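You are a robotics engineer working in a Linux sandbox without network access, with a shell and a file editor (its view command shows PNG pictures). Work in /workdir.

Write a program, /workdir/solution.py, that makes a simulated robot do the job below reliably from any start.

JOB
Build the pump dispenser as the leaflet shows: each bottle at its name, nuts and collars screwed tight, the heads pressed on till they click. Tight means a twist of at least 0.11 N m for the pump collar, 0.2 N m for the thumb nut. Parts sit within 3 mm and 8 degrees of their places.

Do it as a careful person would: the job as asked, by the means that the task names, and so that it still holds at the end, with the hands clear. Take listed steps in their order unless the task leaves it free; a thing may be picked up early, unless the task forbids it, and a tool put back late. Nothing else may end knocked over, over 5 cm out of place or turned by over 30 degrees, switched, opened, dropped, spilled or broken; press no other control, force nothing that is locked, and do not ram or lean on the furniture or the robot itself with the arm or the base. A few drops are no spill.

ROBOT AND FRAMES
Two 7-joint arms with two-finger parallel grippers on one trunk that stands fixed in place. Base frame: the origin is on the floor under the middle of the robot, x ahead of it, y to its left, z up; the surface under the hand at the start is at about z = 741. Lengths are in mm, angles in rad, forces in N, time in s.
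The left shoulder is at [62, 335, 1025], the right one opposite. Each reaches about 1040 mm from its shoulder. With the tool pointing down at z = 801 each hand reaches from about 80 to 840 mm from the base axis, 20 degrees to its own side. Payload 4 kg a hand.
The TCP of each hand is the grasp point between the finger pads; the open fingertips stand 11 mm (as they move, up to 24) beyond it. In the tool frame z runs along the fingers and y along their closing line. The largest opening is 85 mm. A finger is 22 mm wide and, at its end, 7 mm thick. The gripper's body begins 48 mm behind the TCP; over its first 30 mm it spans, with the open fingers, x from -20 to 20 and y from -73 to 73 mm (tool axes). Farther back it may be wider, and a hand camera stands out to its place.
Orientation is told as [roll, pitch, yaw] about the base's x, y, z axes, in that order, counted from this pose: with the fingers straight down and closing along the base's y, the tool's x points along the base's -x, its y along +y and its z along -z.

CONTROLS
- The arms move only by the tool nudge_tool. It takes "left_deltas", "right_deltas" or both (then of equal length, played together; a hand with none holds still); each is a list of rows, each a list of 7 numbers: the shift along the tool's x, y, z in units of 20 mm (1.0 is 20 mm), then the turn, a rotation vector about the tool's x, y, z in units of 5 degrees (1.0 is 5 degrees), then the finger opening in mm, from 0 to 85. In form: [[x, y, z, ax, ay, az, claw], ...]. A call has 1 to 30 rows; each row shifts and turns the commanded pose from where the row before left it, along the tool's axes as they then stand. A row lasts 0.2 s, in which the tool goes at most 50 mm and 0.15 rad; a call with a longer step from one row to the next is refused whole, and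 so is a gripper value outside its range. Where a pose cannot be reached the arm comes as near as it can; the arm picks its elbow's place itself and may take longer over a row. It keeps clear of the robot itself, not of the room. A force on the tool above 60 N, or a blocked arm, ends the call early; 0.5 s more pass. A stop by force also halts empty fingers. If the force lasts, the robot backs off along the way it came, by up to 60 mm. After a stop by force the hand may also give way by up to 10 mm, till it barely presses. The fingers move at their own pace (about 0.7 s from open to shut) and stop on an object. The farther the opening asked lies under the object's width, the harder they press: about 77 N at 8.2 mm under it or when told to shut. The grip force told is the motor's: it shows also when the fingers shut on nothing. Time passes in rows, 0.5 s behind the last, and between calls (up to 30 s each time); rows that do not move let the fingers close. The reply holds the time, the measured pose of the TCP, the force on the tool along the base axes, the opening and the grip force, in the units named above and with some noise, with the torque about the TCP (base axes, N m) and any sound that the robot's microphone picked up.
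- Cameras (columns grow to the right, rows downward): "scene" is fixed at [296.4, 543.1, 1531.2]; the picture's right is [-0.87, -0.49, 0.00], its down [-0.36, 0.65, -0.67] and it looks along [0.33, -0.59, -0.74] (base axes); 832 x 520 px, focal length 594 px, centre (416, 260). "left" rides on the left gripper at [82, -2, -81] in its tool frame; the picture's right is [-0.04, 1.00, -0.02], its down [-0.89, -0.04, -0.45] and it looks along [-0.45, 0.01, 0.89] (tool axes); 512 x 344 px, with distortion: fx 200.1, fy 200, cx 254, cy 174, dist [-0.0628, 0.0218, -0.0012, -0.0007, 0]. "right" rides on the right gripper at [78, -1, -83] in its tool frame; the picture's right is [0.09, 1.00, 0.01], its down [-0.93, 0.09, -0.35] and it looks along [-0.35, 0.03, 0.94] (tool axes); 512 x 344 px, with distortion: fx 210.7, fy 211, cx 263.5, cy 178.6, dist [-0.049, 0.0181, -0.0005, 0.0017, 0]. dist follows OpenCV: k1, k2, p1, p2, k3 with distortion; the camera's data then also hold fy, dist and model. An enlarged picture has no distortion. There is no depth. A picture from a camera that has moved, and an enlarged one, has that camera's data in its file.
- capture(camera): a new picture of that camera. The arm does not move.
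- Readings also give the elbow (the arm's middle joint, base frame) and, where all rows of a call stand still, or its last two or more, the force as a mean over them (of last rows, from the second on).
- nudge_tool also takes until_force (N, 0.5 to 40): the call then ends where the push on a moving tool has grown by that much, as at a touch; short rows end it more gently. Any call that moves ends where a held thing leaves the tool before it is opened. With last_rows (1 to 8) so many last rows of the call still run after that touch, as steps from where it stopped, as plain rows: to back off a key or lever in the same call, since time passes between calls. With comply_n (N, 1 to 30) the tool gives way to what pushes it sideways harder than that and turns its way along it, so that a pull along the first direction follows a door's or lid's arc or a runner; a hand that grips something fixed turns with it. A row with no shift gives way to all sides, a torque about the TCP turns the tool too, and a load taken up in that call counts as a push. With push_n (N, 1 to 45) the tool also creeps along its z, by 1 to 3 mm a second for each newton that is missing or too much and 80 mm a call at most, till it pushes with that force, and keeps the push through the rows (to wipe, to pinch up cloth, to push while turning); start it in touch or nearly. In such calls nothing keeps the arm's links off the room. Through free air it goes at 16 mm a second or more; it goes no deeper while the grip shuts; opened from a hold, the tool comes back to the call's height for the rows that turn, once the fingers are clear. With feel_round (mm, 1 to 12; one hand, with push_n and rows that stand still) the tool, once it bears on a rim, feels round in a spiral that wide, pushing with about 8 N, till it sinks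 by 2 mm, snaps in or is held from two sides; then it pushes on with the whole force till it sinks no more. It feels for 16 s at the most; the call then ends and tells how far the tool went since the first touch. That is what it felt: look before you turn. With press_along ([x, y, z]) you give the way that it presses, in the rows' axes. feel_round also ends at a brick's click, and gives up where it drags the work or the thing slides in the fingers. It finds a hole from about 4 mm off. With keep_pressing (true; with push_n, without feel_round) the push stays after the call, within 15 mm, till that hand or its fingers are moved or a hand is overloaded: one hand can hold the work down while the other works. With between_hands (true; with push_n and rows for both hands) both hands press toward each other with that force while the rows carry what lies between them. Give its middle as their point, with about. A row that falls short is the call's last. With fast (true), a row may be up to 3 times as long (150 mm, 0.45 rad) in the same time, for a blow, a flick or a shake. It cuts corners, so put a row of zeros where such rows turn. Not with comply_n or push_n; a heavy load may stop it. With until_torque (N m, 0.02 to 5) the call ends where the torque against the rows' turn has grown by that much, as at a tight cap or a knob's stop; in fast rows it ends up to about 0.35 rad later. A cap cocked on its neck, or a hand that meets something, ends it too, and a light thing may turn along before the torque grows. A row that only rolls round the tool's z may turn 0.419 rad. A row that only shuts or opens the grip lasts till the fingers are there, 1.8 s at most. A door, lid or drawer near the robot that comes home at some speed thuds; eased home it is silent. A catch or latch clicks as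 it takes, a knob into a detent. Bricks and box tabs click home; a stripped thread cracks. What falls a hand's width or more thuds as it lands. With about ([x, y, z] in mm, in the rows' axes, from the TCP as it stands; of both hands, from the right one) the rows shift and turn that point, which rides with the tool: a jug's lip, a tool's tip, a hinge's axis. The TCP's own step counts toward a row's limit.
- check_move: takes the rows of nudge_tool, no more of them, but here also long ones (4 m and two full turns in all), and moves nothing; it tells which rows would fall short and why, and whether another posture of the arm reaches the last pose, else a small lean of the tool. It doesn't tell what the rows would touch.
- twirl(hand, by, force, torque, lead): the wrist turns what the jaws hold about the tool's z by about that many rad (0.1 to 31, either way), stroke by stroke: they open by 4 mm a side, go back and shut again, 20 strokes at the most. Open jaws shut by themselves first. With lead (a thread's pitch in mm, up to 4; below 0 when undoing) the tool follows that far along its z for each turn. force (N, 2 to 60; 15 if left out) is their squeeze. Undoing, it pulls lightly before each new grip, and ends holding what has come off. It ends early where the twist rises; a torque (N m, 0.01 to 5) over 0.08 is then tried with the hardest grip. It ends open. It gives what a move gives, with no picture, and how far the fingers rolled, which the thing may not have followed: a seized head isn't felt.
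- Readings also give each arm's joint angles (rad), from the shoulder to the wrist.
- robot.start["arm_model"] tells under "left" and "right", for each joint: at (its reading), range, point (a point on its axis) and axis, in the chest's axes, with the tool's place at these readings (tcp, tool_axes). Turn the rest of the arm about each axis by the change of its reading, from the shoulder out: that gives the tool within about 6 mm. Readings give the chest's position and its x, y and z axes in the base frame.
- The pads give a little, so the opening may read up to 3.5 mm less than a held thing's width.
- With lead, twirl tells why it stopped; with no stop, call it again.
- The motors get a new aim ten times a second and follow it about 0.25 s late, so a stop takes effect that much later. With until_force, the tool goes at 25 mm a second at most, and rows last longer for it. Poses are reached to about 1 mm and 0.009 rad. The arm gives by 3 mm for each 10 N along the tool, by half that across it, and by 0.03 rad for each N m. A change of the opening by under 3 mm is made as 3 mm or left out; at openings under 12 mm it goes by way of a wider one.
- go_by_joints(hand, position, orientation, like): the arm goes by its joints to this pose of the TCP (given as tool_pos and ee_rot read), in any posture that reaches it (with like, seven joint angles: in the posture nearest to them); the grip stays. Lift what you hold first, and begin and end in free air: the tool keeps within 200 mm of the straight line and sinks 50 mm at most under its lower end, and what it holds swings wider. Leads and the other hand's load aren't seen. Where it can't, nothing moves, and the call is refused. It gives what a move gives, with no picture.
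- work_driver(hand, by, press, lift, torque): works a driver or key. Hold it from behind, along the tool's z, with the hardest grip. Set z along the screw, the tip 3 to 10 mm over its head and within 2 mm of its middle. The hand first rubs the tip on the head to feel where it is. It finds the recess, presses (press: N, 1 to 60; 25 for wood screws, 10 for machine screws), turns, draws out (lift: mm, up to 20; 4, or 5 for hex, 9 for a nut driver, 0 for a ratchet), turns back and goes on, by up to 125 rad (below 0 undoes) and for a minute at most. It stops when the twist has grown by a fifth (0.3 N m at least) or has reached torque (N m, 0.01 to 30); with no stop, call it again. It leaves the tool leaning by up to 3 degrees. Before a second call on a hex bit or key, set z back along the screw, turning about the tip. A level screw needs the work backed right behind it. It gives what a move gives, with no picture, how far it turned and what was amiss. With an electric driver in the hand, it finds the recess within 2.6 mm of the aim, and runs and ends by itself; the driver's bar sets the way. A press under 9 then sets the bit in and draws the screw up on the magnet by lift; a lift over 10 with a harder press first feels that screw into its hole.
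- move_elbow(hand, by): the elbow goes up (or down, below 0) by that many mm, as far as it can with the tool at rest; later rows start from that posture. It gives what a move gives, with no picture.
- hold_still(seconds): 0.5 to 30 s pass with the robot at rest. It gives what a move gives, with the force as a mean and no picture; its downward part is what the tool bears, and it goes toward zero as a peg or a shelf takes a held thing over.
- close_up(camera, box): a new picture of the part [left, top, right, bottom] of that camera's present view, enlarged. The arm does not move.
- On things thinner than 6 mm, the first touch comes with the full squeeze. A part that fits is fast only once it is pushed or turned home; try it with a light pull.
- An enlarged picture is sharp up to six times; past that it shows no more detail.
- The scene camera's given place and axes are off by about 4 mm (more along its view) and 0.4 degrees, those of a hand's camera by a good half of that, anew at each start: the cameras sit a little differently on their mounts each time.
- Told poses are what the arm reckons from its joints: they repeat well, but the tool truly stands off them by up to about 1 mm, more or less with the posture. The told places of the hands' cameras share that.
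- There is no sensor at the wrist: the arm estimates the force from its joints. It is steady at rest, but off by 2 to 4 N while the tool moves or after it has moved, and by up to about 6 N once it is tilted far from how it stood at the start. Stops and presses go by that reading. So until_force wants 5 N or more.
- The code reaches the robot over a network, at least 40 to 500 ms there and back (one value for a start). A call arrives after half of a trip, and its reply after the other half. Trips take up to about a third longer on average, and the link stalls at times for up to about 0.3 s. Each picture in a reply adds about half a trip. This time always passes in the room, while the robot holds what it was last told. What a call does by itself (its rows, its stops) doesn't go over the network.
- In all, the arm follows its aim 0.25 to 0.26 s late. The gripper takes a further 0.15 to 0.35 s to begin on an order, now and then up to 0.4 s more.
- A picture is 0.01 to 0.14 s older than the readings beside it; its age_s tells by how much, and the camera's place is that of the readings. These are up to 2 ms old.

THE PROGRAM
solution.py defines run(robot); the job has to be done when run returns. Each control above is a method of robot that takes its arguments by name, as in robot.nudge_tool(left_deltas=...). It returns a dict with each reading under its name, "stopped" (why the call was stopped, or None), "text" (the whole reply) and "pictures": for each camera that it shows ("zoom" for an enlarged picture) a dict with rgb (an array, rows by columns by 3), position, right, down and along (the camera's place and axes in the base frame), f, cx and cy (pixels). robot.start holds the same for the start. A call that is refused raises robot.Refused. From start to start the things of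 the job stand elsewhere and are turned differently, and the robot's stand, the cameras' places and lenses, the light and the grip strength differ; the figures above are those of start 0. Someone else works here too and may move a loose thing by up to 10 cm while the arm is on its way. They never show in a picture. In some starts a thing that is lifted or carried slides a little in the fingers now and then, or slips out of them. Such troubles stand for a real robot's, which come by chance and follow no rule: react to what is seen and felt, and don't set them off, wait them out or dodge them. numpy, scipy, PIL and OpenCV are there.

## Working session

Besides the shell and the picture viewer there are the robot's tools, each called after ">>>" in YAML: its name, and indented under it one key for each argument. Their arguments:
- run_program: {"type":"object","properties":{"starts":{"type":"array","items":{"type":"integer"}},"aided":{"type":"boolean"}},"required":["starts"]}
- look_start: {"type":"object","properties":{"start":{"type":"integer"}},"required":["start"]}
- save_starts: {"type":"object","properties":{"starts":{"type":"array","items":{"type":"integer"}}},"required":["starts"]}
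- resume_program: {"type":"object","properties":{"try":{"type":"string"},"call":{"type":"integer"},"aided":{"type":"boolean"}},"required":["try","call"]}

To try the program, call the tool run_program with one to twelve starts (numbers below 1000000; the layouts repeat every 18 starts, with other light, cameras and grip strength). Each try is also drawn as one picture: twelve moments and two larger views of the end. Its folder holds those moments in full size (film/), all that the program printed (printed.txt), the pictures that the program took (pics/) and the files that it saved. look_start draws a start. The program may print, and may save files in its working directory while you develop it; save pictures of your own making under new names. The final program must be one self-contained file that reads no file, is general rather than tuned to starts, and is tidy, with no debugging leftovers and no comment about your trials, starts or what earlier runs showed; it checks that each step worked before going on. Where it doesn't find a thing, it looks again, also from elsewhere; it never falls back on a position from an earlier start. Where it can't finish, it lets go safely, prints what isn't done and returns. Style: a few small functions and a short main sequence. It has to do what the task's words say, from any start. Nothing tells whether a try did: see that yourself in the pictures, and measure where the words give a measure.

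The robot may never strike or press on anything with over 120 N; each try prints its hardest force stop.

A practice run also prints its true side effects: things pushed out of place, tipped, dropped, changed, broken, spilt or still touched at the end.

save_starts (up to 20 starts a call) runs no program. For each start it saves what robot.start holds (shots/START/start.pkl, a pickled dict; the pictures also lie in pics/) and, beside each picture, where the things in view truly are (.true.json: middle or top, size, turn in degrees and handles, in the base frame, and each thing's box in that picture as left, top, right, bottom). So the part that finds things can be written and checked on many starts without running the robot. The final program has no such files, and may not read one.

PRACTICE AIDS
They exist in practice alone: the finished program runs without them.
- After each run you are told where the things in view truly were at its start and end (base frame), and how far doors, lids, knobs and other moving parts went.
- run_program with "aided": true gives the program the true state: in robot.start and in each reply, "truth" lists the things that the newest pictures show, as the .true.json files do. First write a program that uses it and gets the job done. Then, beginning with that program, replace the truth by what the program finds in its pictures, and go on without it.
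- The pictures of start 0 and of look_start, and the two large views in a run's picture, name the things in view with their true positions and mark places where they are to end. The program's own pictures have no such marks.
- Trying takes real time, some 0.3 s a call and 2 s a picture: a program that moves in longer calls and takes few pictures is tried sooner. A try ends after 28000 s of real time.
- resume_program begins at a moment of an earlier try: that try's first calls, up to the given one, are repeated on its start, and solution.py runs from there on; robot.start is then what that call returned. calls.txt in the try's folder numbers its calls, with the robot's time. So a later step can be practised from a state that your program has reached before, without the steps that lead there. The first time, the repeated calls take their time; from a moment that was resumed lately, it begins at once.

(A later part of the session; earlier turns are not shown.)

```bash
cd /workdir && cat src/i_steps.py
```

```text
# ---------------------------------------------------------------- handling

def reach_for(bench, arm, name, grip, opening):
    """Looks at a thing from close by, then lowers the open fingers round it."""
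    arm.claw = opening
    go(bench, arm, lookout(bench, arm, bench.things[name].pose @ grip, 45), wait=4)
    pose = inspect(bench, arm, name).pose @ grip
    bench.failed.append(pose)
    go(bench, arm, raised(pose, 30))
    arm.feel_to(pose, 10)
    if arm.pose[2, 3] > pose[2, 3] + 3:
        raise Trouble(f"the fingers met something on their way to the {name}")
    arm.settle(pose)
    bench.failed.pop()


def lift(bench, arm, height):
    """Lifts the load. If it sticks fast, it is left where it is."""
    start = arm.pose
    arm.move(raised(start, 14), 7)
    if arm.push < -8:
        arm.move(start, 5)
        bench.missing.add(bench.in_hand)
        let_go(bench, arm)
        raise Trouble("the part sticks fast")
    arm.move(raised(start, height), 10)


def pick_up(bench, name, plan):
    arm = plan.arm
    reach_for(bench, arm, name, plan.grip, width_of(bench.things[name]) + SPARE)
    thing = bench.things[name]
    load = thing.posed(inverse(arm.pose) @ thing.pose)
    arm.shut()
    arm.load, bench.in_hand = load, name
    arm.play([], wait=1)
    lift(bench, arm, 15 + (PARTS[thing.kind].entry * thing.scale if thing.stands else 10))


def let_go(bench, arm):
    bench.in_hand = None
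    arm.open(width_of(arm.load) + SPARE)
    arm.move(arm.within_reach(raised(arm.pose, 35)), 10)


def set_down(bench, arm, goal):
    over = raised(goal, PARTS[arm.load.kind].entry * bench.scale + 15)
    go(bench, arm, over @ inverse(arm.load.pose), wait=3)
    check_hold(arm)
    arm.settle(over @ inverse(arm.load.pose))
    arm.feel_to(raised(goal @ inverse(arm.load.pose), -3))
    bench.things[bench.in_hand] = arm.load.posed(goal)
    let_go(bench, arm)


def rake_out(bench, name):
    """Drags a thing into the open under the shut fingertips."""
    arm, pose, way = raking(bench, name)
    arm.claw = 0
    go(bench, arm, raised(pose, 30))
    bench.missing.add(name)
    bench.failed.append(pose)
    arm.feel_to(raised(pose, -10), 6)
    arm.move(shifted(arm.pose, way), 5)


def fetch(bench, name, goals):
    """Picks a thing up so that it can be taken to one of the goals. Gives the plan for that."""
    for _ in range(5):
        plan, direct = plan_for(bench, name, goals)
        if not plan:
            rake_out(bench, name)
            raise Trouble(f"the {name} lay where no hand could take it")
        pick_up(bench, name, plan)
        if direct:
            return plan
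        set_down(bench, plan.arm, plan.goal)
    raise Trouble(f"the {name} cannot be turned the right way")


def put_back(bench):
    for arm in bench.arms:
        if arm.load:
            set_down(bench, arm, bench.things[bench.in_hand].pose)


def draw_stand_near(bench):
    """Slides the stand, by a wall between its pockets, to where an upright hand reaches all its threads."""
    put_back(bench)
    search(bench, set(bench.things))
    if overreach(bench, [bench.things["stand"].pose])[0] < 0:
        return
    stand, goal = bench.things["stand"], better_stand_pose(bench)
    swept = [stand.posed(pose) for pose in glide(stand.pose, goal, 10)]
    for name, kind, _ in STEPS:
        thing = bench.things[name]
        if kind not in ("bar", "pump") and min(step.gap(thing.surface) for step in swept) < 10:
            spot = free_spot(bench, bench.others(name) + swept)
            plan = fetch(bench, name, [upright(spot, yaw) for yaw in np.radians(ANY[::2])])
            set_down(bench, plan.arm, plan.goal)
    grips = [hand_pose(np.multiply((x, 0, 22), stand.scale), way * np.pi / 2, way * tilt) @ frame((0, 0, -fingertip(13)))
             for x in (-30, 30) for way in (1, -1) for tilt in (0.45, 0.55)]
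    arm, pose = easiest(bench, [(arm, stand.pose @ grip) for arm in bench.arms for grip in grips], 28,
                        bench.others("stand"))
    grip = inverse(stand.pose) @ pose
    reach_for(bench, arm, "stand", grip, 28)
    arm.shut()
    arm.move(goal @ grip, 5, wait=2)
    arm.settle(goal @ grip)
    bench.move_stand(arm.pose @ inverse(grip))
    arm.open(28)
    arm.move(raised(arm.pose, 30), 10)
    go(bench, arm, lookout(bench, arm, goal @ grip, 100), wait=4)
    if overreach(bench, [inspect(bench, arm, "stand").pose])[0] > 0:
        raise Trouble("the stand is still too far away")


def insert(bench, arm, name, place, feel_round):
    """Lowers the held part into its place, aiming by the camera. A head is pressed home. Tells whether it got there."""
    kind, part = arm.load.kind, PARTS[arm.load.kind]
    pose = easiest(bench, [(arm, goal @ inverse(arm.load.pose)) for goal in bench.goals(kind, place)],
                   width_of(arm.load) + SPARE, bench.others())[1]
    seat, entry = inverse(bench.things["stand"].pose) @ pose @ arm.load.pose, part.entry * bench.scale
    over = shifted(raised(pose, entry + 12), -100 * (kind == "bar") * bench.things["stand"].pose[:3, 1])
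    go(bench, arm, over if kind == "bottle" else arm.within_reach(stepped_back(over)), wait=4)
    check_hold(arm)
    inspect(bench, arm, bench.anchor)
    if part.base:
        glance(bench, arm, name.replace(kind, part.base))
    pose = bench.things["stand"].pose @ seat @ inverse(arm.load.pose)
    arm.move(raised(pose, entry + 7), 10, wait=2)
    arm.settle(raised(pose, entry + 7))
    arm.feel_to(raised(pose, -5), 8)
    if arm.pose[2, 3] > pose[2, 3] + 3.5:
        arm.bear_down(8)
    if arm.pose[2, 3] > pose[2, 3] + (1 if kind == "head" else 3.5) and feel_round:
        arm.feel_round()
    for force in (14, 22, 30, 38) if kind == "head" else ():
        if force < 25 or feel_round or arm.pose[2, 3] < pose[2, 3] + 0.5:
            arm.bear_down(force)
            arm.wiggle()
    there = arm.clicked if kind == "head" else arm.pose[2, 3] < pose[2, 3] + 3.5
    arm.ease_off()
    if there:
        seat = raised(seat, -part.stroke * bench.scale * (kind == "head"))
        bench.fitted(name, arm.load.posed(bench.things["stand"].pose @ seat))
        let_go(bench, arm)
    else:
        lift(bench, arm, entry + 14)
    return there


def steady_stand(bench, arm, work):
    """Presses the shut fingers onto a corner of the stand, which would otherwise turn along with a thread."""
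    pose = steadying_pose(bench, arm, work)
    arm.claw = 0
    go(bench, arm, raised(pose, 12) @ frame((0, 0, -60)))
    arm.move(raised(pose, 12), 15)
    bench.things["hand"] = Thing("hand", pose, 1.0)
    if not arm.feel_to(raised(pose, -30), 10) or abs(arm.pose[2, 3] - pose[2, 3]) > 8:
        raise Trouble("the hand found no hold on the stand")
    arm.bear_down(20)


def release_stand(bench):
    hand = bench.things.pop("hand", None)
    if hand:
        arm = min(bench.arms, key=lambda arm: length(arm.pose[:3, 3] - hand.at))
        arm.ease_off()
        arm.move(raised(arm.pose, 15), 8)
        arm.move(arm.pose @ frame((0, 0, -60)), 15)


def tighten(arm):
    """Grips a thread and turns it on by small steps. Tells whether its twist rose beyond doubt."""
    opening, excess = arm.claw, 0.0
    arm.shut()
    for _ in range(30):
        if excess < 0.5:
            arm.nudge(turn=np.radians(1.5 if excess else 3))
            excess = max(excess + arm.twist - TIGHT, 0.0)
    arm.open(opening)
    return excess >= 0.5


def screw_down(bench, name, place):
    """Spins a nut or collar down its thread and tightens it, while the other hand steadies the stand."""
    thing, seat = bench.things[name], PARTS[bench.things[name].kind].seat * bench.scale
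    lead, opening, poses = PITCHES[thing.kind] * thing.scale, width_of(thing) + SPARE, screwing_poses(thing)
    arm, helper = sorted(bench.arms, key=lambda arm: arm.strain(poses).min() + 9 * (arm.sign * place > 0))
    grip = inverse(thing.pose) @ easiest(bench, [(arm, pose) for pose in poses], opening, bench.others(name))[1]
    steady_stand(bench, helper, thing)
    reach_for(bench, arm, name, grip, opening)
    for _ in range(7):
        reply = arm.twirl(by=31, force=15, torque=0.08, lead=lead)
        sunk = min(reply["fingers rolled"] / (2 * np.pi) * lead, bench.seats[name][2, 3] - seat)
        bench.fitted(name, thing.posed(raised(bench.things[name].pose, -sunk)))
        arm.move(bench.things[name].pose @ grip, wait=1)
        if reply["stopped"] and tighten(arm):
            break
    else:
        raise Trouble(f"the {name} does not get tight")
    arm.move(arm.within_reach(raised(arm.pose, 35)), 10)
    go(bench, arm, lookout(bench, arm, bench.things[name].pose @ grip, 50))
    release_stand(bench)
    inspect(bench, arm, bench.anchor)
    if inspect(bench, arm, name).at[2] > bench.table + seat + 0.5 * PARTS[thing.kind].stroke:
        raise Trouble(f"the {name} is tight before it is down")


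def fit_part(bench, name, kind, place):
    search(bench, {name, "stand", *bench.seats})
    if name not in bench.seats:
        put_back(bench)
        plan = fetch(bench, name, bench.goals(kind, place))
        if not any(insert(bench, plan.arm, name, place, feel_round) for feel_round in (False, True, True)):
            bench.failed.append(plan.goal @ plan.grip)
            put_back(bench)
            bench.missing.add(name)
            raise Trouble(f"the {name} does not go into its place")
        if kind not in PITCHES:
            go(bench, plan.arm, lookout(bench, plan.arm, plan.arm.pose, 10), wait=4)
            inspect(bench, plan.arm, name)
    if kind in PITCHES:
        screw_down(bench, name, place)


def withdraw(bench):
    """Lifts the hands clear of the work. One that has lost its load opens first."""
    release_stand(bench)
    for arm in bench.arms:
        if arm.load and not arm.grips:
            bench.missing.add(bench.in_hand)
            let_go(bench, arm)
        elif arm.pose[2, 3] < bench.table + 220:
            arm.move(arm.within_reach(raised(arm.pose, 40 + (PARTS[arm.load.kind].entry if arm.load else 0))), 10)


def persist(bench, step, *details):
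    """Does a step, starting it anew after each trouble. Tells whether it got done."""
    for attempt in range(7):
        try:
            if attempt:
                withdraw(bench)
            step(bench, *details)
            return True
        except (Trouble, bench.robot.Refused) as trouble:
            print(f"Trouble: {trouble}")
    return False


def park(bench):
    withdraw(bench)
    put_back(bench)
    for arm in bench.arms:
        arm.play(route(bench, arm, arm.home))


def run(robot):
    bench = Bench(robot)
    to_do = list(STEPS)
    if persist(bench, take_stock) and persist(bench, draw_stand_near):
        while to_do and persist(bench, fit_part, *to_do[0]):
            to_do.pop(0)
    persist(bench, park)
    print("Not done: " + ", ".join(name for name, _, _ in to_do) if to_do else "The dispenser is built.")
```

```bash
cd /workdir && cat src/a_geometry.py src/b_shapes.py src/c_views.py
```

```text
"""Builds the pump dispenser: bottles, locking bar, thumb nuts, pumps, collars and heads.

Poses are 4 x 4 matrices in the base frame, lengths are in mm and angles in rad.
"""
import copy
import itertools
from collections import namedtuple
from functools import lru_cache

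import cv2
import numpy as np
from scipy.optimize import least_squares
from scipy.spatial.transform import Rotation


class Trouble(Exception):
    """A step did not work out; it may be tried again."""


# ---------------------------------------------------------------- poses

def frame(at=(0, 0, 0), turn=(0, 0, 0)):
    pose = np.eye(4)
    pose[:3, :3], pose[:3, 3] = Rotation.from_rotvec(turn).as_matrix(), at
    return pose


def upright(at, yaw=0.0):
    return frame(at, (0, 0, yaw))


def hand_pose(at, yaw, tilt=0.0):
    """Fingers down, the camera on the side `yaw`, the fingertips swung that way by `tilt`."""
    return upright(at, yaw) @ frame(turn=(0, -tilt, 0)) @ frame(turn=(np.pi, 0, 0))


def shifted(pose, by):
    return frame(by) @ pose


def raised(pose, by):
    return shifted(pose, (0, 0, by))


def apply(pose, points):
    return np.asarray(points, float) @ pose[:3, :3].T + pose[:3, 3]


def turn_of(pose):
    return Rotation.from_matrix(pose[:3, :3]).as_rotvec()


def heading(vector):
    return np.arctan2(vector[1], vector[0])


def wrapped(angle):
    return (angle + np.pi) % (2 * np.pi) - np.pi


def length(vectors):
    return np.linalg.norm(vectors, axis=-1)


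def unit(vectors):
    return vectors / (length(vectors)[..., None] + 1e-12)


inverse = np.linalg.inv


# ---------------------------------------------------------------- shapes

Prism = namedtuple("Prism", "x y half_x half_y corner low high")
# solids take up room; rims are level outlines, the plainest first; rods show contours
Shape = namedtuple("Shape", "solids rims rods")
Rod = namedtuple("Rod", "radius start end")


def disc(radius, low, high=None, x=0):
    return Prism(x, 0, radius, radius, radius, low, low if high is None else high)


def block(half_x, half_y, low, high=None, x=0, y=0, corner=0):
    return Prism(x, y, half_x, half_y, corner, low, low if high is None else high)


def post(radius, low, high, x=0, y=0):
    return Rod(radius, (x, y, low), (x, y, high))


POCKETS, POSTS = (-60, 0, 60), (-116, 116)
TAGS = [block(18.1, 5, 14, x=x, y=-34.2) for x in POCKETS]
COLUMNS = [(*piece, x) for x in POSTS for piece in ((6.5, 14, 108.5), (3, 108.5, 128.3))]
CRADLE = [block(5.2, 27, 0, 13, x=x) for x in (-84.5, 84.5)] + [block(79, 8, 0, 4.2)]
SHAPES = {
    "stand": Shape([block(135, 42.5, 0, 13), block(88.6, 24.6, 13, 28)] + [disc(*column) for column in COLUMNS],
                   TAGS + [block(135, 42.5, 13, corner=1)]
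                   + [block(*size, x=x) for x in POCKETS for size in ((28.6, 24.6, 30), (23.6, 19.6, 28))]
                   + [disc(radius, z, x=x) for x in POSTS for radius, z in ((6.5, 108.5), (2, 129.3))],
                   [post(*column) for column in COLUMNS]),
    "bottle": Shape([block(23, 19, 0, 93, corner=2.5), disc(11.7, 93, 119.2)],
                    [disc(8.7, 119.2), disc(11.7, 119.5)] + [block(22.7, 18.7, z, corner=2.5) for z in (93, 1)],
                    [post(2.5, 2, 91, x, y) for x in (-20.5, 20.5) for y in (-16.5, 16.5)] + [post(11.8, 95, 119)]),
    "bar": Shape([block(132, 19, 0, 8)],
                 [block(132, 19, z) for z in (8, 0)] + [disc(13, 8, x=x) for x in POCKETS]
                 + [disc(3.7, 8, x=x) for x in POSTS], []),
    "nut": Shape([disc(13.5, 4, 13.7), disc(7.8, 0, 4)],
                 [disc(13.1, 14), disc(3.75, 14), disc(13.4, 4), disc(7.8, 0), disc(4.2, 0)],
                 [post(13.5, 4, 13.5), post(7.8, 0, 4)]),
    "pump": Shape([disc(2.3, 0, 69), disc(8, 69, 96), disc(11.5, 96, 98.4), disc(6, 98, 118), disc(3.5, 118, 124.2)],
                  [disc(11.5, 98.4), disc(6, 118), disc(3.3, 124.4), disc(2.3, 0)],
                  [post(6, 99, 117.5), post(3.5, 118.5, 124), post(8, 69, 96), post(2.3, 0, 63)]),
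    "collar": Shape([disc(16.5, 0, 20.6)], [disc(16.45, 20.6), disc(7.25, 21), disc(16.5, 0), disc(13, 0)],
                    [post(16.5, 0, 20)]),
    "head": Shape([disc(11.4, 0, 14), disc(9.5, 14, 16), block(0.2, 12.5, 6, 13, y=-23)],
                  [disc(9.5, 16), disc(11.4, 14), disc(11.4, 8.7), disc(11.4, 0), disc(5.4, 0)],
                  [Rod(2.4, (0, -11.5, 11.5), (0, -30, 11.5)), Rod(2.4, (0, -30, 11.5), (0, -34.5, 7.5)),
                   post(11.4, 0, 14)]),
    "cradle": Shape(CRADLE, [piece._replace(low=piece.high) for piece in CRADLE], []),
    "rack": Shape([block(80, 19.5, 100, 109), block(80, 32, 0, 6)] + [block(5, 19.5, 6, 100, x=x) for x in (-75, 75)],
                  [], []),
    "leaflet": Shape([block(200, 150, -200, 0, y=150)], [], []),
    "twirl": Shape([disc(35, 0, 45), disc(76, 45, 100), disc(112, 95, 500)], [], []),
}
SHAPES["pump top"] = SHAPES["pump"]._replace(rims=SHAPES["pump"].rims[:3], rods=SHAPES["pump"].rods[:2])
SHAPES["head top"] = SHAPES["head"]._replace(rims=SHAPES["head"].rims[:2], rods=SHAPES["head"].rods[:2])


@lru_cache(maxsize=None)
def outline(prism, spacing):
    """Points along a prism's lower outline, and the outward normals there."""
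    points, normals = [], []
    core = np.array([prism.half_x, prism.half_y, 0]) - [prism.corner, prism.corner, 0]
    for quarter in range(4):
        out, along = np.round(upright((0, 0, 0), quarter * np.pi / 2)[:3, :2].T)
        count = int(np.ceil(abs(core @ along) / spacing))
        for t in (np.arange(count) * 2 + 1) / max(count, 1) - 1:
            points.append(core * (out + t * along))
            normals.append(out)
        count = int(np.ceil(np.sqrt(prism.corner) * 5 / spacing))
        for angle in (np.arange(count) + 0.5) / max(count, 1) * np.pi / 2:
            points.append(core * (out + along))
            normals.append(out * np.cos(angle) + along * np.sin(angle))
    normals = np.array(normals)
    return points + normals * prism.corner + [prism.x, prism.y, prism.low], normals


def contour(rod, eye, side):
    """Points along one side of a rod as it is seen from `eye`, and the rod's direction at each."""
    axis, sight = np.subtract(rod.end, rod.start), eye - rod.start
    count, way = int(length(axis) / 2.5) + 1, unit(axis)
    across = np.cross(way, sight)
    near = min(rod.radius / (length(across) + 1e-9), 1)
    offset = rod.radius * (near * np.cross(unit(across), way) + side * np.sqrt(1 - near ** 2) * unit(across))
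    count *= near < 1
    return rod.start + offset + np.outer((np.arange(count) + 0.5) / count, axis), np.tile(way, (count, 1))


@lru_cache(maxsize=None)
def skin(kind):
    """Points all round a shape."""
    return np.vstack([outline(solid, 3.0)[0] + (0, 0, z) for solid in SHAPES[kind].solids
                      for z in np.linspace(0, solid.high - solid.low, int(solid.high - solid.low) // 12 + 2)])


def distance_to(prisms, points):
    """Signed distance from points to the nearest of some prisms."""
    nearest = np.full(points.shape[:-1], np.inf)
    for p in prisms:
        x = abs(points[..., 0] - p.x) - p.half_x + p.corner
        y = abs(points[..., 1] - p.y) - p.half_y + p.corner
        z = abs(points[..., 2] - (p.low + p.high) / 2) - (p.high - p.low) / 2
        across = np.where((x > 0) & (y > 0), np.hypot(x, y), np.maximum(x, y)) - p.corner
        nearest = np.minimum(nearest, np.where((across > 0) & (z > 0), np.hypot(across, z), np.maximum(across, z)))
    return nearest


class Thing(namedtuple("Thing", "kind pose scale")):
    """A shape at a pose. All parts of one kit share their scale."""

    @property
    def at(self):
        return self.pose[:3, 3]

    @property
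    def yaw(self):
        return heading(self.pose[:, 0])

    @property
    def middle(self):
        return self.point((0, 0, skin(self.kind)[:, 2].max() / 2))

    @property
    def face(self):
        return self.point((0, 0, SHAPES[self.kind].rims[0].low)) if self.stands else self.middle

    @property
    def surface(self):
        return self.point(skin(self.kind))

    @property
    def bottom(self):
        return self.surface[:, 2].min()

    @property
    def span(self):
        return np.ptp(self.surface[:, :2], axis=0).max()

    @property
    def lean(self):
        return np.arccos(np.clip(self.pose[2, 2], -1, 1))

    @property
    def stands(self):
        return self.lean < 0.5

    def posed(self, pose):
        return self._replace(pose=pose)

    def turned(self, yaw):
        return self.posed(upright(self.middle, yaw) @ shifted(self.pose, -self.middle))

    def point(self, local):
        return apply(self.pose, np.multiply(local, self.scale))

    def distance(self, points):
        local = (points - self.at) @ self.pose[:3, :3] / self.scale
        return distance_to(SHAPES[self.kind].solids, local) * self.scale

    def gap(self, points, limit=30.0):
        """For each row of points the distance of the nearest, or `limit` if that is less."""
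        local = (points - self.at) @ self.pose[:3, :3] / self.scale
        near = ((local > skin(self.kind).min(0) - limit) & (local < skin(self.kind).max(0) + limit)).all(-1)
        gaps = np.full(near.shape, float(limit))
        gaps[near] = distance_to(SHAPES[self.kind].solids, local[near]) * self.scale
        return gaps.min(-1, initial=limit)

    def edges(self, eye, others=()):
        """Points on the edges that can be seen from `eye` and the edges' directions, in the shape's frame."""
        shape, eye_here = SHAPES[self.kind], apply(inverse(self.pose), eye) / self.scale
        lines = [(points, np.cross((0, 0, 1), normals)) for rim in shape.rims for points, normals in [outline(rim, 2.0)]]
        lines += [contour(rod, eye_here, side) for rod in shape.rods for side in (1, -1)]
        points, ways = map(np.vstack, zip(*lines))
        spots = self.point(points)
        sight = spots[:, None] + unit(eye - spots)[:, None] * (np.arange(1, 24)[:, None] ** 1.6 * 0.8)
        seen = self.distance(sight).min(1) > -0.3
        for other in others:
            seen &= other.gap(sight[:, 1:], 1) > 0.5
        return points[seen], ways[seen]


def fingertip(opening):
    """How far the fingertips stand beyond the TCP."""
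    return np.sqrt(57.15 ** 2 - (opening / 2 - 6) ** 2) - 33


def hand_boxes(opening):
    """The hand as boxes in the tool frame, by two opposite corners. Its camera sees the first five."""
    tip, gap = fingertip(opening), opening / 2
    finger = [((-11, gap, tip - 42), (11, gap + 8, tip)), ((-15, gap - 2, tip - 72), (15, gap + 30, tip - 40))]
    body = [((-20, -73, -100), (20, 73, -48)), ((-42, -44, -340), (42, 44, -92)), ((-58, -21, -120), (-30, 21, -78)),
            ((64, -24, -118), (108, 24, -74)), ((40, -46, -170), (76, 46, -135))]
    return np.array(finger + [np.multiply(box, (1, -1, 1)) for box in finger] + body)


SHAPES["hand"] = Shape([block(*abs(b - a)[:2] / 2, a[2], b[2], *(a + b)[:2] / 2) for a, b in hand_boxes(0)], [], [])


@lru_cache(maxsize=None)
def hand_points(opening):
    """Points all round the hand in the tool frame, with a margin that grows away from the fingertips."""
    points = []
    for box in hand_boxes(opening):
        spacing, margin = (np.interp(box[1, 2], (-90, -20, 0), values) for values in ((18, 11, 5), (6, 1, 0)))
        low, high = box.min(0) - margin, box.max(0) + margin
        grid = np.array(list(itertools.product(*(np.linspace(a, b, int((b - a) / spacing) + 2)
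                                                 for a, b in zip(low, high)))))
        points.append(grid[((grid == low) | (grid == high)).any(1)])
    return np.vstack(points)


# ---------------------------------------------------------------- the kit

# places, seat: where the part ends on the stand; stroke: how far above that it rests before it is screwed or
# pressed; entry: how far above that it is free; width: where the fingers hold it; floor, ceiling: how far they may
# reach from its top and from its bottom; turns: the yaws, in degrees, that it may end with; base: the part that it
# goes onto; rests: lean and spin, in degrees, of the ways in which it can lie on the table
Part = namedtuple("Part", "places seat stroke entry width floor ceiling turns base rests")
ANY = tuple(range(0, 360, 15))
PARTS = {
    "bottle": Part(POCKETS, 14, 0, 16, 23.6, 98, 132, (0, 180), None, ((0, 0), (90, 0), (90, 90))),
    "bar": Part((0,), 108.5, 0, 25.5, 38, 0.5, 7.5, (0, 180), None, ((0, 0),)),
    "nut": Part(POSTS, 116.5, 6.3, 6.5, 27, 2, 12.5, ANY, None, ((0, 0), (90, 0), (180, 0))),
    "pump": Part(POCKETS, 37, 0, 97, 12, 101.5, 132, ANY, "bottle", ((84.7, 0),)),
    "collar": Part(POCKETS, 117.5, 10.2, 34.3, 33, 6, 18, ANY, "pump", ((0, 0), (90, 0), (180, 0))),
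    "head": Part(POCKETS, 152.6, 6.6, 3, 22.8, 2, 14.5, (0,), "collar", ((0, 0), (87, 15), (87, 165), (180, 0))),
}
STEPS = [(f"{kind} {number}", kind, place) for kind, part in PARTS.items() for number, place in enumerate(part.places, 1)]
PITCHES = {"nut": 1.0, "collar": 3.0}
TIGHT = 0.35  # N m; more than both threads need, since single readings scatter by 0.1 N m


def width_of(thing):
    return round(PARTS[thing.kind].width * thing.scale)


def grip_on(thing, side, tilt, shallow=0.0):
    """The tool's pose in the frame of a part that it holds."""
    part, corner = PARTS[thing.kind], 11 * abs(np.sin(tilt))
    height = part.floor * thing.scale + corner if np.cos(tilt) > -0.1 else part.ceiling * thing.scale - corner
    tip = apply(upright((0, 0, 0), side), (6 * np.sin(tilt), 0, height))
    return hand_pose(tip, side, tilt) @ frame((0, 0, -fingertip(width_of(thing)) - shallow))


@lru_cache(maxsize=None)
def all_grips(kind, scale):
    """The grips on a part in which nothing else of it is in the fingers' way, and how shallow they are."""
    thing = Thing(kind, np.eye(4), scale)
    ways = np.array(list(itertools.product(np.radians(ANY), np.radians(np.arange(-180, 180, 7.5)), (0, 2, 4))))
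    grips = np.array([grip_on(thing, *way) for way in ways])
    x, y, z = ((thing.surface - grips[:, None, :3, 3]) @ grips[:, :3, :3]).T
    free = ~((abs(x) < 12.5) & (abs(y) > width_of(thing) / 2 + 0.5) & (z < fingertip(width_of(thing)))).any(0)
    return grips[free], ways[free, 2]


def at_rest(thing, rest, spot, yaw=0.0):
    """The thing as it lies with a lean and a spin, its middle over a spot and its top towards `yaw`."""
    lean, spin = np.radians(rest)
    thing = thing.posed(upright((0, 0, 0), yaw) @ frame(turn=(0, lean, 0)) @ upright((0, 0, 0), spin))
    return thing.posed(shifted(thing.pose, spot - np.r_[thing.middle[:2], thing.bottom]))


# ---------------------------------------------------------------- pictures

class View:
    """A picture without distortion, with the camera's pose and what the hand hides in it."""

    def __init__(self, picture, arm):
        self.told, self.arm = np.eye(4), arm
        self.told[:3] = np.transpose([picture[k] for k in ("right", "down", "along", "position")])
        self.pose = self.told @ arm.mount_error
        self.f, self.middle = picture["f"], np.array([picture["cx"], picture["cy"]]) - 0.5
        self.rgb = np.asarray(picture["rgb"], np.uint8)
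        self.open, self.telling = np.ones((2, *self.rgb.shape[:2]), np.uint8)
        if "dist" in picture:
            self.straighten(picture["fy"], np.asarray(picture["dist"], float))
        self.tone = cv2.GaussianBlur(np.sqrt(self.rgb.astype(np.float32) + 4), (0, 0), 0.7)

    def straighten(self, fy, dist):
        cx, cy = self.middle
        lens, plain = ([[self.f, 0, cx], [0, f, cy], [0, 0, 1]] for f in (fy, self.f))
        maps = cv2.initUndistortRectifyMap(np.array(lens), dist, None, np.array(plain),
                                           self.open.shape[::-1], cv2.CV_32FC1)
        self.rgb = cv2.remap(self.rgb, *maps, cv2.INTER_CUBIC, borderMode=cv2.BORDER_REPLICATE)
        self.open = cv2.remap(self.open, *maps, cv2.INTER_NEAREST)

    @property
    def eye(self):
        return self.pose[:3, 3]

    def project(self, points):
        local = (points - self.eye) @ self.pose[:3, :3]
        return self.middle + self.f * local[..., :2] / np.maximum(local[..., 2:], 1e-3)

    def hide(self, points):
        hull = cv2.convexHull(np.clip(self.project(points), -9e3, 9e3).astype(np.int32))
        cv2.fillConvexPoly(self.open, hull, 0)
        cv2.polylines(self.open, [hull], True, 0, 5)

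    def hide_thing(self, thing):
        for solid in SHAPES[thing.kind].solids:
            foot = outline(solid, 3.0)[0]
            self.hide(thing.point(np.vstack([foot, foot + (0, 0, solid.high - solid.low)])))

    def without(self, things):
        """A copy of the view in which the edges of known things do not count as signs of others."""
        view = copy.copy(self)
        view.open, view.telling = self.open.copy(), self.telling.copy()
        for thing in things:
            if not SHAPES[thing.kind].rims:
                view.hide_thing(thing)
                continue
            spots = thing.point(shown_edges(self, thing, ())[0])
            for pixel, far in zip(np.round(self.project(spots)).astype(int).tolist(), length(spots - self.eye)):
                cv2.circle(view.telling, pixel, int(1 + 1.8 * self.f / far), 0, -1)
        return view

    def shows(self, pixels):
        return sample(self.open, pixels, cv2.INTER_NEAREST, cv2.BORDER_CONSTANT) > 0

    def tells(self, pixels):
        return self.shows(pixels) & (sample(self.telling, pixels, cv2.INTER_NEAREST) > 0)


def sample(image, pixels, how=cv2.INTER_LINEAR, border=cv2.BORDER_REPLICATE):
    grid = np.clip(pixels, -9e3, 9e3).astype(np.float32).reshape(len(pixels), -1, 2)
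    return cv2.remap(image, grid, None, how, borderMode=border).reshape(pixels.shape[:-1] + image.shape[2:])


def features(view):
    """Rays, in the camera's frame, to the marked spots of a picture, and what these look like."""
    sift = cv2.SIFT_create(1500, contrastThreshold=0.008, enable_precise_upscale=True)
    spots, looks = sift.detectAndCompute(cv2.cvtColor(view.rgb, cv2.COLOR_RGB2GRAY),
                                         cv2.erode(view.open, np.ones((9, 9))))
    flat = (np.array([spot.pt for spot in spots]) - view.middle) / view.f
    return unit(np.c_[flat, np.ones(len(flat))]), looks


def shared_spots(views):
    """For each spot seen twice: the numbers of the two views, and the two rays."""
    found = [features(view) for view in views]
    numbers, rays = [], []
    for i, j in itertools.combinations(range(len(views)), 2):
        if length(views[i].eye - views[j].eye) > 30:
            for best, second in cv2.BFMatcher().knnMatch(found[i][1], found[j][1], k=2):
                if best.distance < 0.8 * second.distance:
                    numbers.append((i, j))
                    rays.append((found[i][0][best.queryIdx], found[j][0][best.trainIdx]))
    return np.array(numbers), np.array(rays)


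def crossings(cameras, numbers, rays):
    """Where each pair of rays meets, and by what angle the two miss each other."""
    a, b = np.einsum("nkij,nkj->kni", cameras[numbers][..., :3, :3], rays)
    eyes = cameras[numbers][..., :3, 3]
    base, across = eyes[:, 1] - eyes[:, 0], np.cross(a, b)
    miss = (across * base).sum(1) / np.hypot(length(np.cross(a, base)), length(np.cross(b, base)))
    far = (np.cross(base, b) * across).sum(1) / (across ** 2).sum(1)
    return eyes[:, 0] + far[:, None] * a, miss


def calibrate(views):
    """The error of a hand camera's told pose, and the points in the room that its views share."""
    told = np.array([view.told for view in views])
    numbers, rays = shared_spots(views)
    points, miss = crossings(told, numbers, rays)
    good = (abs(miss) < 0.03) & (abs(points[:, 2] - 830) < 170)
    numbers, rays = numbers[good], rays[good]

    def misfit(x):
        miss = crossings(told @ frame(x[:3], x[3:] / 500), numbers, rays)[1]
        return np.r_[miss / 0.0012, x / 10]

    x = least_squares(misfit, np.zeros(6), loss="soft_l1").x
    x = least_squares(misfit, x, loss="cauchy").x
    error = frame(x[:3], x[3:] / 500)
    points, miss = crossings(told @ error, numbers, rays)
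    return error, points[abs(miss) < 0.002]
```

```bash
cd /workdir && cat src/d_fit.py src/e_find.py src/f_arm.py
```

```text
# ---------------------------------------------------------------- fitting shapes to edges

def edge_normals(view, thing, points, ways):
    """Pixels of edge points, the edges' normals in the picture, and the size of a pixel there."""
    spots = thing.point(points)
    pixels = view.project(spots)
    along = unit(view.project(thing.point(points + 0.1 * ways)) - pixels)
    return pixels, along[:, ::-1] * (1, -1), abs((spots - view.eye) @ view.pose[:3, 2]) / view.f


def match_edges(view, thing, points, ways, reach):
    """The edge points that have an edge of the picture within `reach` mm: points, pixels, normals, tolerances."""
    pixels, normals, grain = edge_normals(view, thing, points, ways)
    span = min(max(reach / np.median(grain), 1.5), 40)
    steps = np.arange(-span - 1, span + 1.1, 0.5)
    line = pixels[:, None] + steps[:, None] * normals[:, None]
    slopes = [sample(view.tone, line + 0.75 * way[:, None]) - sample(view.tone, line - 0.75 * way[:, None])
              for way in (normals, normals[:, ::-1] * (1, -1))]
    across, along = length(slopes[0]), length(slopes[1])
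    before, here, after = across[:, :-2], across[:, 1:-1], across[:, 2:]
    peak = (here > before) & (here >= after) & (here > 0.25) & (here > 2 * along[:, 1:-1])
    merit = (peak & view.tells(line[:, 1:-1])) * here / (here + 1) * np.exp(-1.5 * (steps[1:-1] / span) ** 2)
    rows = np.flatnonzero(merit.max(1) > 0)
    best = merit[rows].argmax(1)
    a, b, c = before[rows, best], here[rows, best], after[rows, best]
    found = pixels[rows] + normals[rows] * (steps[best + 1] + 0.25 * (a - c) / (a - 2 * b + c))[:, None]
    return points[rows], found, normals[rows], np.hypot(0.3, reach / 6 / grain[rows])


def edge_misfit(view, thing, matches):
    points, found, normals, tolerance = matches
    return ((view.project(thing.point(points)) - found) * normals).sum(1) / tolerance


def improve(misfit, x, trust):
    """A few robust Gauss-Newton steps on unknowns that are expected to be about 1 in size."""
    miss = misfit(x)
    slope = np.transpose([(misfit(x + step) - miss) / 0.01 for step in np.eye(len(x)) * 0.01])
    change = np.zeros(len(x))
    for _ in range(4):
        weighted = slope.T * trust / (1 + (miss + slope @ change) ** 2 / 2)
        change = -np.linalg.solve(weighted @ slope + np.eye(len(x)), weighted @ miss + x)
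    return x + change


def shown_edges(view, thing, others):
    points, ways = thing.edges(view.eye, others)
    shown = view.shows(view.project(thing.point(points))) if len(points) else []
    return points[shown], ways[shown]


def fit(thing, views, freedom, reach=3.0, others=(), axes=None):
    """Moves a thing onto the edges in the views. Gives it and the share of its edges that were found.

    `freedom` tells how far it may be off: in mm along and in degrees about the `axes`, and in percent of its size.
    """
    axes = upright(thing.middle) if axes is None else axes
    freedom = np.diag(freedom)[:, np.flatnonzero(freedom)]

    def varied(x):
        shift, turn, growth = np.split(freedom @ x, (3, 6))
        pose = axes @ frame(shift, np.radians(turn)) @ inverse(axes) @ thing.pose
        return Thing(thing.kind, pose, thing.scale * (1 + growth[0] / 100))

    def misfit(x):
        moved = varied(x)
        return np.concatenate([edge_misfit(view, moved, match) for view, match in matches])

    x = np.zeros(freedom.shape[1])
    for reaches in np.geomspace(reach, 0.7, 6).reshape(2, 3):
        edges = [(view, *shown_edges(view, varied(x), others)) for view in views]
        edges = [edge for edge in edges if len(edge[1]) > 12]
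        for reach in reaches:
            matches = [(view, match_edges(view, varied(x), points, ways, reach)) for view, points, ways in edges]
            if sum(len(match[0]) for _, match in matches) < 10:
                return thing, 0.0
            x = improve(misfit, x, 0.2)
    return varied(x), (abs(misfit(x)) < 2.5).sum() / sum(len(edge[1]) for edge in edges)


# ---------------------------------------------------------------- finding things

GRAIN = 2.0
AREA = np.mgrid[300:1000:GRAIN, -640:640:GRAIN, 0:1][:, :, :, 0].transpose(1, 2, 0)
LOOSE, FIXED = (4, 4, 4, 4, 4, 6, 0), (0.1, 0.1, 0, 0, 0, 0, 0)
ROUND = ("nut", "pump", "collar")


def seen_from_above(view, z):
    """The picture laid on the level z, how good a view it gives of each spot, and where its edges count."""
    spots = AREA + (0, 0, z)
    pixels = view.project(spots)
    shown = cv2.erode(view.shows(pixels).astype(np.uint8), np.ones((5, 5)))
    weight = shown * np.maximum(unit(view.eye - spots)[..., 2], 0) ** 4
    return sample(view.tone, pixels), weight.astype(np.float32), view.tells(pixels)


def table_height(views):
    """The level on which the grain of the table agrees best between the views."""
    def agreement(z):
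        grains = []
        for view in views:
            tone, weight, _ = seen_from_above(view, z)
            grain = tone[..., 1] - cv2.blur(tone[..., 1], (9, 9))
            grains.append(grain * weight * (cv2.blur(abs(grain), (11, 11)) < 0.15))
        return (np.sum(grains, 0) ** 2).sum() / np.square(grains).sum()

    rough = max(np.arange(717, 766, 6), key=agreement)
    return float(max(rough + np.arange(-3, 4, 1.5), key=agreement))


def edge_field(tone):
    """The direction of edges as a doubled angle, of length 1 where they are clear."""
    x, y = (cv2.Sobel(tone, cv2.CV_32F, *order, scale=1 / 8) for order in ((1, 0), (0, 1)))
    xx, yy, xy = (x * x).sum(2), (y * y).sum(2), (x * y).sum(2)
    return np.dstack([xx - yy, 2 * xy]) / (xx + yy + 0.15)[..., None]


def doubled(normals):
    return np.stack([normals[:, 0] ** 2 - normals[:, 1] ** 2, 2 * normals[:, 0] * normals[:, 1]], 1)


def sightings(samples, views):
    """Yields the samples, which lie at one spot, shifted to where the views suggest; the likeliest first."""
    first = samples[0]
    points, ways = first.edges(first.middle + (0, 0, 1000))
    heights = first.point(points)[:, 2]
    level = heights[0] if first.lean < 0.1 else np.sort(heights)[len(heights) // 2]
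    points, ways = points[abs(heights - level) < 6], ways[abs(heights - level) < 6]
    layers = [seen_from_above(view, level) for view in views]
    field = sum(edge_field(tone) * (weight * tells)[..., None] for tone, weight, tells in layers)
    field /= sum(weight for _, weight, _ in layers)[..., None] + 0.05
    best, which = np.full(field.shape[:2], -1.0), np.zeros(field.shape[:2], int)
    for number, thing in enumerate(samples):
        cells = np.round((thing.point(points) - thing.middle)[:, :2] / GRAIN).astype(int)
        normals = unit((ways @ thing.pose[:2, :3].T) * (1, -1))
        half = abs(cells).max(0)
        stencil = np.zeros((*(2 * half + 1), 2), np.float32)
        np.add.at(stencil, tuple((cells + half).T), doubled(normals) / len(cells))
        score = sum(cv2.filter2D(field[..., i], -1, stencil[..., i], borderType=cv2.BORDER_CONSTANT) for i in (0, 1))
        which[score > best] = number
        best = np.maximum(best, score)
    while best.max() > 0.05:
        cell = np.unravel_index(best.argmax(), best.shape)
        thing = samples[which[cell]]
        yield thing.posed(shifted(thing.pose, AREA[cell] - thing.middle * (1, 1, 0)))
        cv2.circle(best, (int(cell[1]), int(cell[0])), int(16 / GRAIN), -1, -1)


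def facing(views, thing, others=(), count=5):
    """The views that show a thing best."""
    spot = thing.face[None]
    views = [view for view in views if view.shows(view.project(spot))[0]
             and all(other.gap(np.linspace(spot[0], view.eye, 40)[1:]) > 0 for other in others)]
    return sorted(views, key=lambda view: length((view.eye - spot[0]) * (2, 2, 1)) / view.f)[:count]


def best_guess(guesses, shifts, views, others=()):
    """Of the guesses, each with all the shifts, the one that lies best on the views' edges."""
    scores = np.zeros((len(guesses), len(shifts)))
    counts = np.full((len(guesses), 1), 10.0)
    for view in views:
        blur = max(0.3, 0.5 * float(view.f / length(view.eye - guesses[0].at)))
        field = edge_field(cv2.GaussianBlur(view.tone, (0, 0), blur) * max(1, blur)) * view.telling[..., None]
        for number, guess in enumerate(guesses):
            points, ways = shown_edges(view, guess, others)
            if len(points):
                normals = edge_normals(view, guess, points, ways)[1]
                found = sample(field, view.project(guess.point(points) + shifts[:, None]))
                scores[number] += (found * doubled(normals)).sum((1, 2))
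                counts[number] += len(points)
    number, shift = np.unravel_index((scores / counts).argmax(), scores.shape)
    return guesses[number].posed(shifted(guesses[number].pose, shifts[shift]))


def recognise(guess, views, spread, swing, others=(), level=False):
    """The thing within `spread` mm and `swing` degrees of the guess, and the share of its edges that were found."""
    sights = np.vstack([guess.at] + [np.linspace(guess.at, view.eye, 30) for view in views])
    others = [other for other in others if other.gap(sights, 200) < guess.span / 2 + 40]
    leans = abs(guess.pose[2, 2]) < 0.999
    turns, may_slope = leans or guess.kind not in ROUND, (leans or guess.span > 80) and not level
    step = 200 / guess.span
    yaws = np.radians(step * np.arange(-int(swing / step), swing / step)) if turns else [0]
    shifts = np.mgrid[-spread:spread + 1:2, -spread:spread + 1:2, 0:1].reshape(3, -1).T
    thing = best_guess([guess.turned(yaw) for yaw in yaws], shifts, views, others)
    return fit(thing, views, LOOSE if may_slope else (4, 4, 0, 0, 0, 6 * turns, 0), 2.5, others)


def evidence(thing, rival, views, others):
    """How many more than by chance are found of those edges of a thing that a rival does not share."""
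    total = 0.0
    for view in (view.without([rival]) for view in views):
        points, ways = shown_edges(view, thing, others)
        own = view.tells(view.project(thing.point(points))) if len(points) else []
        if any(own):
            total += len(match_edges(view, thing, points[own], ways[own], 0.7)[0]) - 0.5 * sum(own)
    return total


def right_way_up(guess, views, others):
    """The thing near a guess, as it is or turned over, whichever the views bear out."""
    if (180, 0) not in PARTS[guess.kind].rests:
        return guess
    twin = guess.posed(frame(guess.middle, np.pi * guess.pose[:3, 1]) @ shifted(guess.pose, -guess.middle))
    one, other = (recognise(thing, views, 2, 12, others, level=True)[0] for thing in (guess, twin))
    return one if evidence(one, other, views, others) >= evidence(other, one, views, others) else other


def clearance(thing, others):
    return min(other.gap(thing.surface) for other in others)


def with_lean(guess, views, others):
    """The thing near a guess, leaning on another if it fits clearly better that way, and the share of its edges.

    Those of its edges that could as well be the others' count half.
    """
    views = facing(views, guess, others)
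    thing, share = recognise(right_way_up(guess, views, others), views, 2, 12, others)
    if clearance(thing, others) < 6:
        pivot, shifts = frame(thing.face), np.mgrid[-6:7:2, -6:7:2, -6:10:3].reshape(3, -1).T
        guesses = [thing.posed(pivot @ frame(turn=0.17 * unit(np.array([x, y, 0]))) @ inverse(pivot) @ thing.pose)
                   for x in (-1, 0, 1) for y in (-1, 0, 1)]
        tipped = best_of(recognise(best_guess([guess], shifts, views), views, 2, 12, others) for guess in guesses)
        thing, share = tipped if tipped[1] > share + 0.08 else (thing, share)
    return thing, (share + fit(thing, [view.without(others) for view in views], FIXED, 0.7, others)[1]) / 2


def likeness_beside(thing, views, others):
    """How well a thing would fit next to itself, as it does if it is only a stretch of some long edge."""
    ways = unit(thing.pose[:3, :3].T * (1, 1, 0))[abs(thing.pose[2, :3]) < 0.7] * 0.7 * thing.span
    return max(fit(thing.posed(shifted(thing.pose, way)), facing(views, thing, others), (1, 1, 0, 0, 0, 2, 0), 1, others)[1]
               for way in (*ways, *-ways))


def overlap(one, other):
    """Whether the middle of one thing lies in, over or under the other."""
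    plumb = np.outer(np.arange(-100, 100, 3), (0, 0, 1))
    return min(other.gap(one.middle + plumb), one.gap(other.middle + plumb)) < 2


def find(sample, views, count, others, possible=None, level=False):
    """Up to `count` likely things that lie as the sample does, clear of the others or else where it is `possible`."""
    on_end, step = abs(sample.pose[2, 2]) > 0.9, 400 / sample.span
    full = {"head": 360, "stand": 360, "bar": 180, "cradle": 180}.get(sample.kind.split()[0], 1) if on_end else 360
    possible = possible or (lambda guess: not any(overlap(guess, other) for other in others))
    guesses = sightings([sample.turned(yaw) for yaw in np.radians(np.arange(0, full, step))], views)
    guesses = (guess for guess in itertools.islice(guesses, count ** 2) if possible(guess) and facing(views, guess, others)[1:])
    return [recognise(guess, facing(views, guess, others), 2 if on_end else 14, 180 if sample.span < 80 else 4, others, level)
            for guess in itertools.islice(guesses, count)]


def best_of(pairs):
    return max(pairs, key=lambda pair: pair[1], default=(None, 0.0))


def find_stand(views):
    """The stand, whose foot and size also give the table's height and the kit's scale."""
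    level = table_height(views)
    guess = next(sightings([Thing("stand", upright((0, 0, level), yaw), scale) for scale in np.arange(0.9, 1.11, 0.025)
                            for yaw in np.radians(np.arange(-160, -19, 2))], views))
    return fit(guess, facing(views, guess, count=10), (4, 4, 3, 0, 0, 3, 3), 4)


def find_leaflet(points):
    """The leaflet is the plane that holds most of the marked points above the table."""
    corners = points[np.random.default_rng(0).permuted(np.tile(np.arange(len(points)), (300, 1)), axis=1)[:, :3]]
    normals = unit(np.cross(corners[:, 1] - corners[:, 0], corners[:, 2] - corners[:, 0]) + 1e-6)
    on_plane = abs(((points - corners[:, :1]) * normals[:, None]).sum(2)) < 3
    points = points[on_plane[on_plane.sum(1).argmax()]]
    normal = np.linalg.svd(points - points.mean(0), full_matrices=False)[2][2]
    normal *= np.sign(normal[2])
    pose = upright(points.mean(0), heading(normal) + np.pi / 2) @ frame(turn=(np.arccos(normal[2]), 0, 0))
    flat = np.array(sorted(apply(inverse(pose), points).tolist()))
    patch = max(np.split(flat, np.flatnonzero(np.diff(flat[:, 0]) > 35) + 1), key=len)
    low, high = np.percentile(patch, (0.3, 99.7), axis=0)
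    return Thing("leaflet", pose @ frame(((low[0] + high[0]) / 2, low[1] - 20, 0)), (high[0] - low[0] + 70) / 400)


def colour(views, spots):
    """The usual tone of some spots in the views."""
    tones = [sample(view.tone, pixels)[view.shows(pixels)] for view in views for pixels in [view.project(spots)]]
    return np.median(np.vstack(tones), 0)


# ---------------------------------------------------------------- the arms

UPPER_ARM, FOREARM, WRIST, REACH = 420.8, 314.3, 309.5, 729


def glide(start, goal, step, winding=0):
    """The poses, one for each row, on the straight way to a goal, with `winding` more turns about the tool's z."""
    change = inverse(start) @ goal
    swing = np.cross((0, 0, 1), change[:3, 2])
    swing = unit(swing) * np.arctan2(length(swing), change[2, 2])
    twist = turn_of(frame(turn=-swing) @ change)[2] + 2 * np.pi * winding
    rows = int(np.ceil(max(1, length(change[:3, 3]) / step, np.hypot(length(swing), twist) / 0.14)))
    return [start @ frame(change[:3, 3] * t, swing * t) @ frame(turn=(0, 0, twist * t))
            for t in np.arange(1, rows + 1) / rows]


class Arm:
    """One arm with its gripper and camera. `load` is the thing that it holds, posed in the tool frame."""

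    def __init__(self, robot, side):
        self.robot, self.side, self.sign = robot, side, 1 if side == "left" else -1
        self.shoulder = np.array([60, 330 * self.sign, 1025])
        self.home = hand_pose((400, 480 * self.sign, 1030), 0)
        self.claw, self.load, self.clicked, self.mount_error, self.surveys = 85, None, False, np.eye(4), 0
        self.read(robot.start)
        self.lens = robot.start["pictures"][side]
        self.mount = inverse(self.pose) @ View(self.lens, self).told

    def read(self, reply):
        self.pose = frame(reply[self.side + "_tool_pos"],
                          Rotation.from_euler("xyz", reply[self.side + "_ee_rot"]).as_rotvec()) @ np.diag([-1, 1, -1, 1])
        self.width, self.push = reply[self.side + "_gripper_width"], reply[self.side + "_force"][2]
        self.clicked = "snap" in reply["text"] or self.clicked
        self.twist, self.roll = reply[self.side + "_moment"][2], self.sign * reply[self.side + "_joint angles"][6]
        return reply

    @property
    def held(self):
        return self.load.posed(self.pose @ self.load.pose)

    @property
    def grips(self):
        return self.load is not None and -4.5 < self.width - width_of(self.load) < 3

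    def posture(self, poses):
        """For tool poses, with the elbow up: the wrist's distance from the shoulder, its bend and its roll."""
        wrist = poses[..., :3, 3] - WRIST * poses[..., :3, 2] - self.shoulder
        reach, way = length(wrist), unit(wrist)
        angle = np.arccos(np.clip((FOREARM ** 2 + reach ** 2 - UPPER_ARM ** 2) / (2 * FOREARM * reach), -1, 1))[..., None]
        forearm = way * np.cos(angle) - unit((0, 0, 1) - way * way[..., 2:]) * np.sin(angle)
        x, y, z = np.einsum("...i,...ij->j...", forearm, poses[..., :3, :3])
        return reach, np.arccos(np.clip(z, -1, 1)), -np.arctan2(y, x)

    def strain(self, poses):
        """How awkward tool poses are: 0 if easy, infinite if out of reach."""
        reach, bend, roll = self.posture(poses)
        strain = (np.maximum(reach - 690, 0) / 40) ** 2 + (roll / 2.5) ** 2 + (np.maximum(0.6 - bend, 0) / 0.3) ** 2
        return np.where((reach > REACH) | (reach < 280) | (bend > 1.97), np.inf, strain)

    def within_reach(self, pose):
        """The pose, drawn in on its level as far as is needed to reach it."""
        inward = unit((self.shoulder - pose[:3, 3]) * (1, 1, 0))
        tries = np.repeat([pose], 50, 0)
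        tries[:, :3, 3] += np.outer(np.arange(50) * 5, inward)
        return tries[np.isfinite(self.strain(tries)).argmax()]

    def winding(self, goal):
        """The whole turns to add on the way to a goal so that the wrist keeps off its stops."""
        rolls = np.unwrap([self.roll, *self.posture(np.array([self.pose] + glide(self.pose, goal, 40)))[2]])
        return -int(np.sign(rolls[-1])) if abs(rolls[-1]) > max(np.pi, abs(rolls[1]) + 0.2) else 0

    def play(self, poses, wait=0, **stops):
        """Goes through the poses and rests for `wait` rows. Gives the last reply."""
        steps = [inverse(a) @ b for a, b in zip([self.pose] + poses, poses)] + [np.eye(4)] * wait
        rows = [np.r_[step[:3, 3] / 20, np.degrees(turn_of(step)) / 5, self.claw].tolist() for step in steps]
        for first in range(0, len(rows), 30):
            reply = self.read(self.robot.nudge_tool(**{self.side + "_deltas": rows[first:first + 30]}, **stops))
            if self.load and not self.grips:
                raise Trouble(f"the {self.load.kind} is no longer held")
            if reply["stopped"]:
                if not stops:
                    raise Trouble(reply["stopped"])
                break
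        return reply

    def move(self, goal, step=20, wait=0, **stops):
        return self.play(glide(self.pose, goal, step, self.winding(goal)), wait, **stops)

    def nudge(self, down=0.0, turn=0.0):
        """Shifts and turns the arm's aim, also where the tool cannot follow."""
        return self.move(raised(self.pose, -down) @ frame(turn=(0, 0, turn)), 4, wait=1)

    def settle(self, goal):
        """Takes up what the joints' friction has left of the way to a goal."""
        for _ in range(2):
            if length(goal[:3, 3] - self.pose[:3, 3]) > 0.5 or length(turn_of(inverse(goal) @ self.pose)) > 0.006:
                self.move(goal, 10, wait=2)
        if length(goal[:3, 3] - self.pose[:3, 3]) > 4:
            raise Trouble(f"the {self.side} hand does not get to where it should")

    def unfold(self):
        """Takes the hand home and brings the arm into the posture that `posture` reckons with."""
        self.move(self.home, 35)
        self.read(self.robot.go_by_joints(hand=self.side, position=self.home[:3, 3].tolist(),
                                          orientation=[0, 0, np.pi], like=[0, 0.3, 0, 1.7, 0, 1.25, 0]))

    def feel_to(self, goal, force=6):
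        """Goes gently towards a goal. Tells whether it touched something."""
        self.clicked = False
        return bool(self.move(goal, 4, until_force=force)["stopped"])

    def feel_round(self):
        """Feels round on a rim for the hole, and goes down into it."""
        self.play([], wait=2, push_n=10, feel_round=4, press_along=(-self.pose[2, :3]).tolist())

    def bear_down(self, force):
        """Presses harder step by step, up to a force or a click."""
        for _ in range(10):
            if self.push < force and not self.clicked:
                self.nudge(down=4)

    def wiggle(self):
        """Turns the load to and fro, so that it does not jam, unless it has clicked home."""
        if not self.clicked:
            at = self.held.at
            self.play([upright(at, turn) @ shifted(self.pose, -at) for turn in (0.07, 0.07, 0, -0.07, -0.07, 0) * 2], 1)

    def ease_off(self):
        for _ in range(15):
            if self.push > 8:
                self.nudge(down=-max(self.push / 4, 3))

    def open(self, opening):
        self.claw, self.load = opening, None
        self.play([], wait=1)

    def shut(self):
        self.claw = 0
        self.play([], wait=1)

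    def twirl(self, **how):
        reply = self.read(self.robot.twirl(hand=self.side, **how))
        self.claw = min(self.width, 85)
        return reply

    def look(self, spot=None, field=None, at_load=False):
        """The whole view of the camera, or an enlarged one that is `field` mm high round a spot."""
        if spot is None:
            picture = self.robot.capture(camera=self.side)["pictures"][self.side]
        else:
            picture = self.robot.close_up(camera=self.side, box=self.box_round(spot, field))["pictures"]["zoom"]
        view = View(picture, self)
        for low, high in hand_boxes(min(self.width, 85))[:5]:
            margin = np.sign(high - low) * 2.5
            view.hide(apply(self.pose, list(itertools.product(*zip(low - margin * (1, 0.4, 1), high + margin)))))
        if self.load and not at_load:
            view.hide_thing(self.held)
        return view

    def box_round(self, spot, field):
        local = apply(inverse(self.pose @ self.mount), spot)
        flat, size = local[:2] / local[2], np.array(np.shape(self.lens["rgb"])[1::-1])
        flat *= 1 + self.lens["dist"][0] * (flat @ flat) + self.lens["dist"][1] * (flat @ flat) ** 2
        half = size / 2 * np.clip(field * self.lens["f"] / local[2] / size[1], 1 / 6, 0.8)
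        middle = np.clip(flat * self.lens["f"] + (self.lens["cx"], self.lens["cy"]), half, size - half)
        return [int(value) for value in np.r_[middle - half, middle + half]]
```

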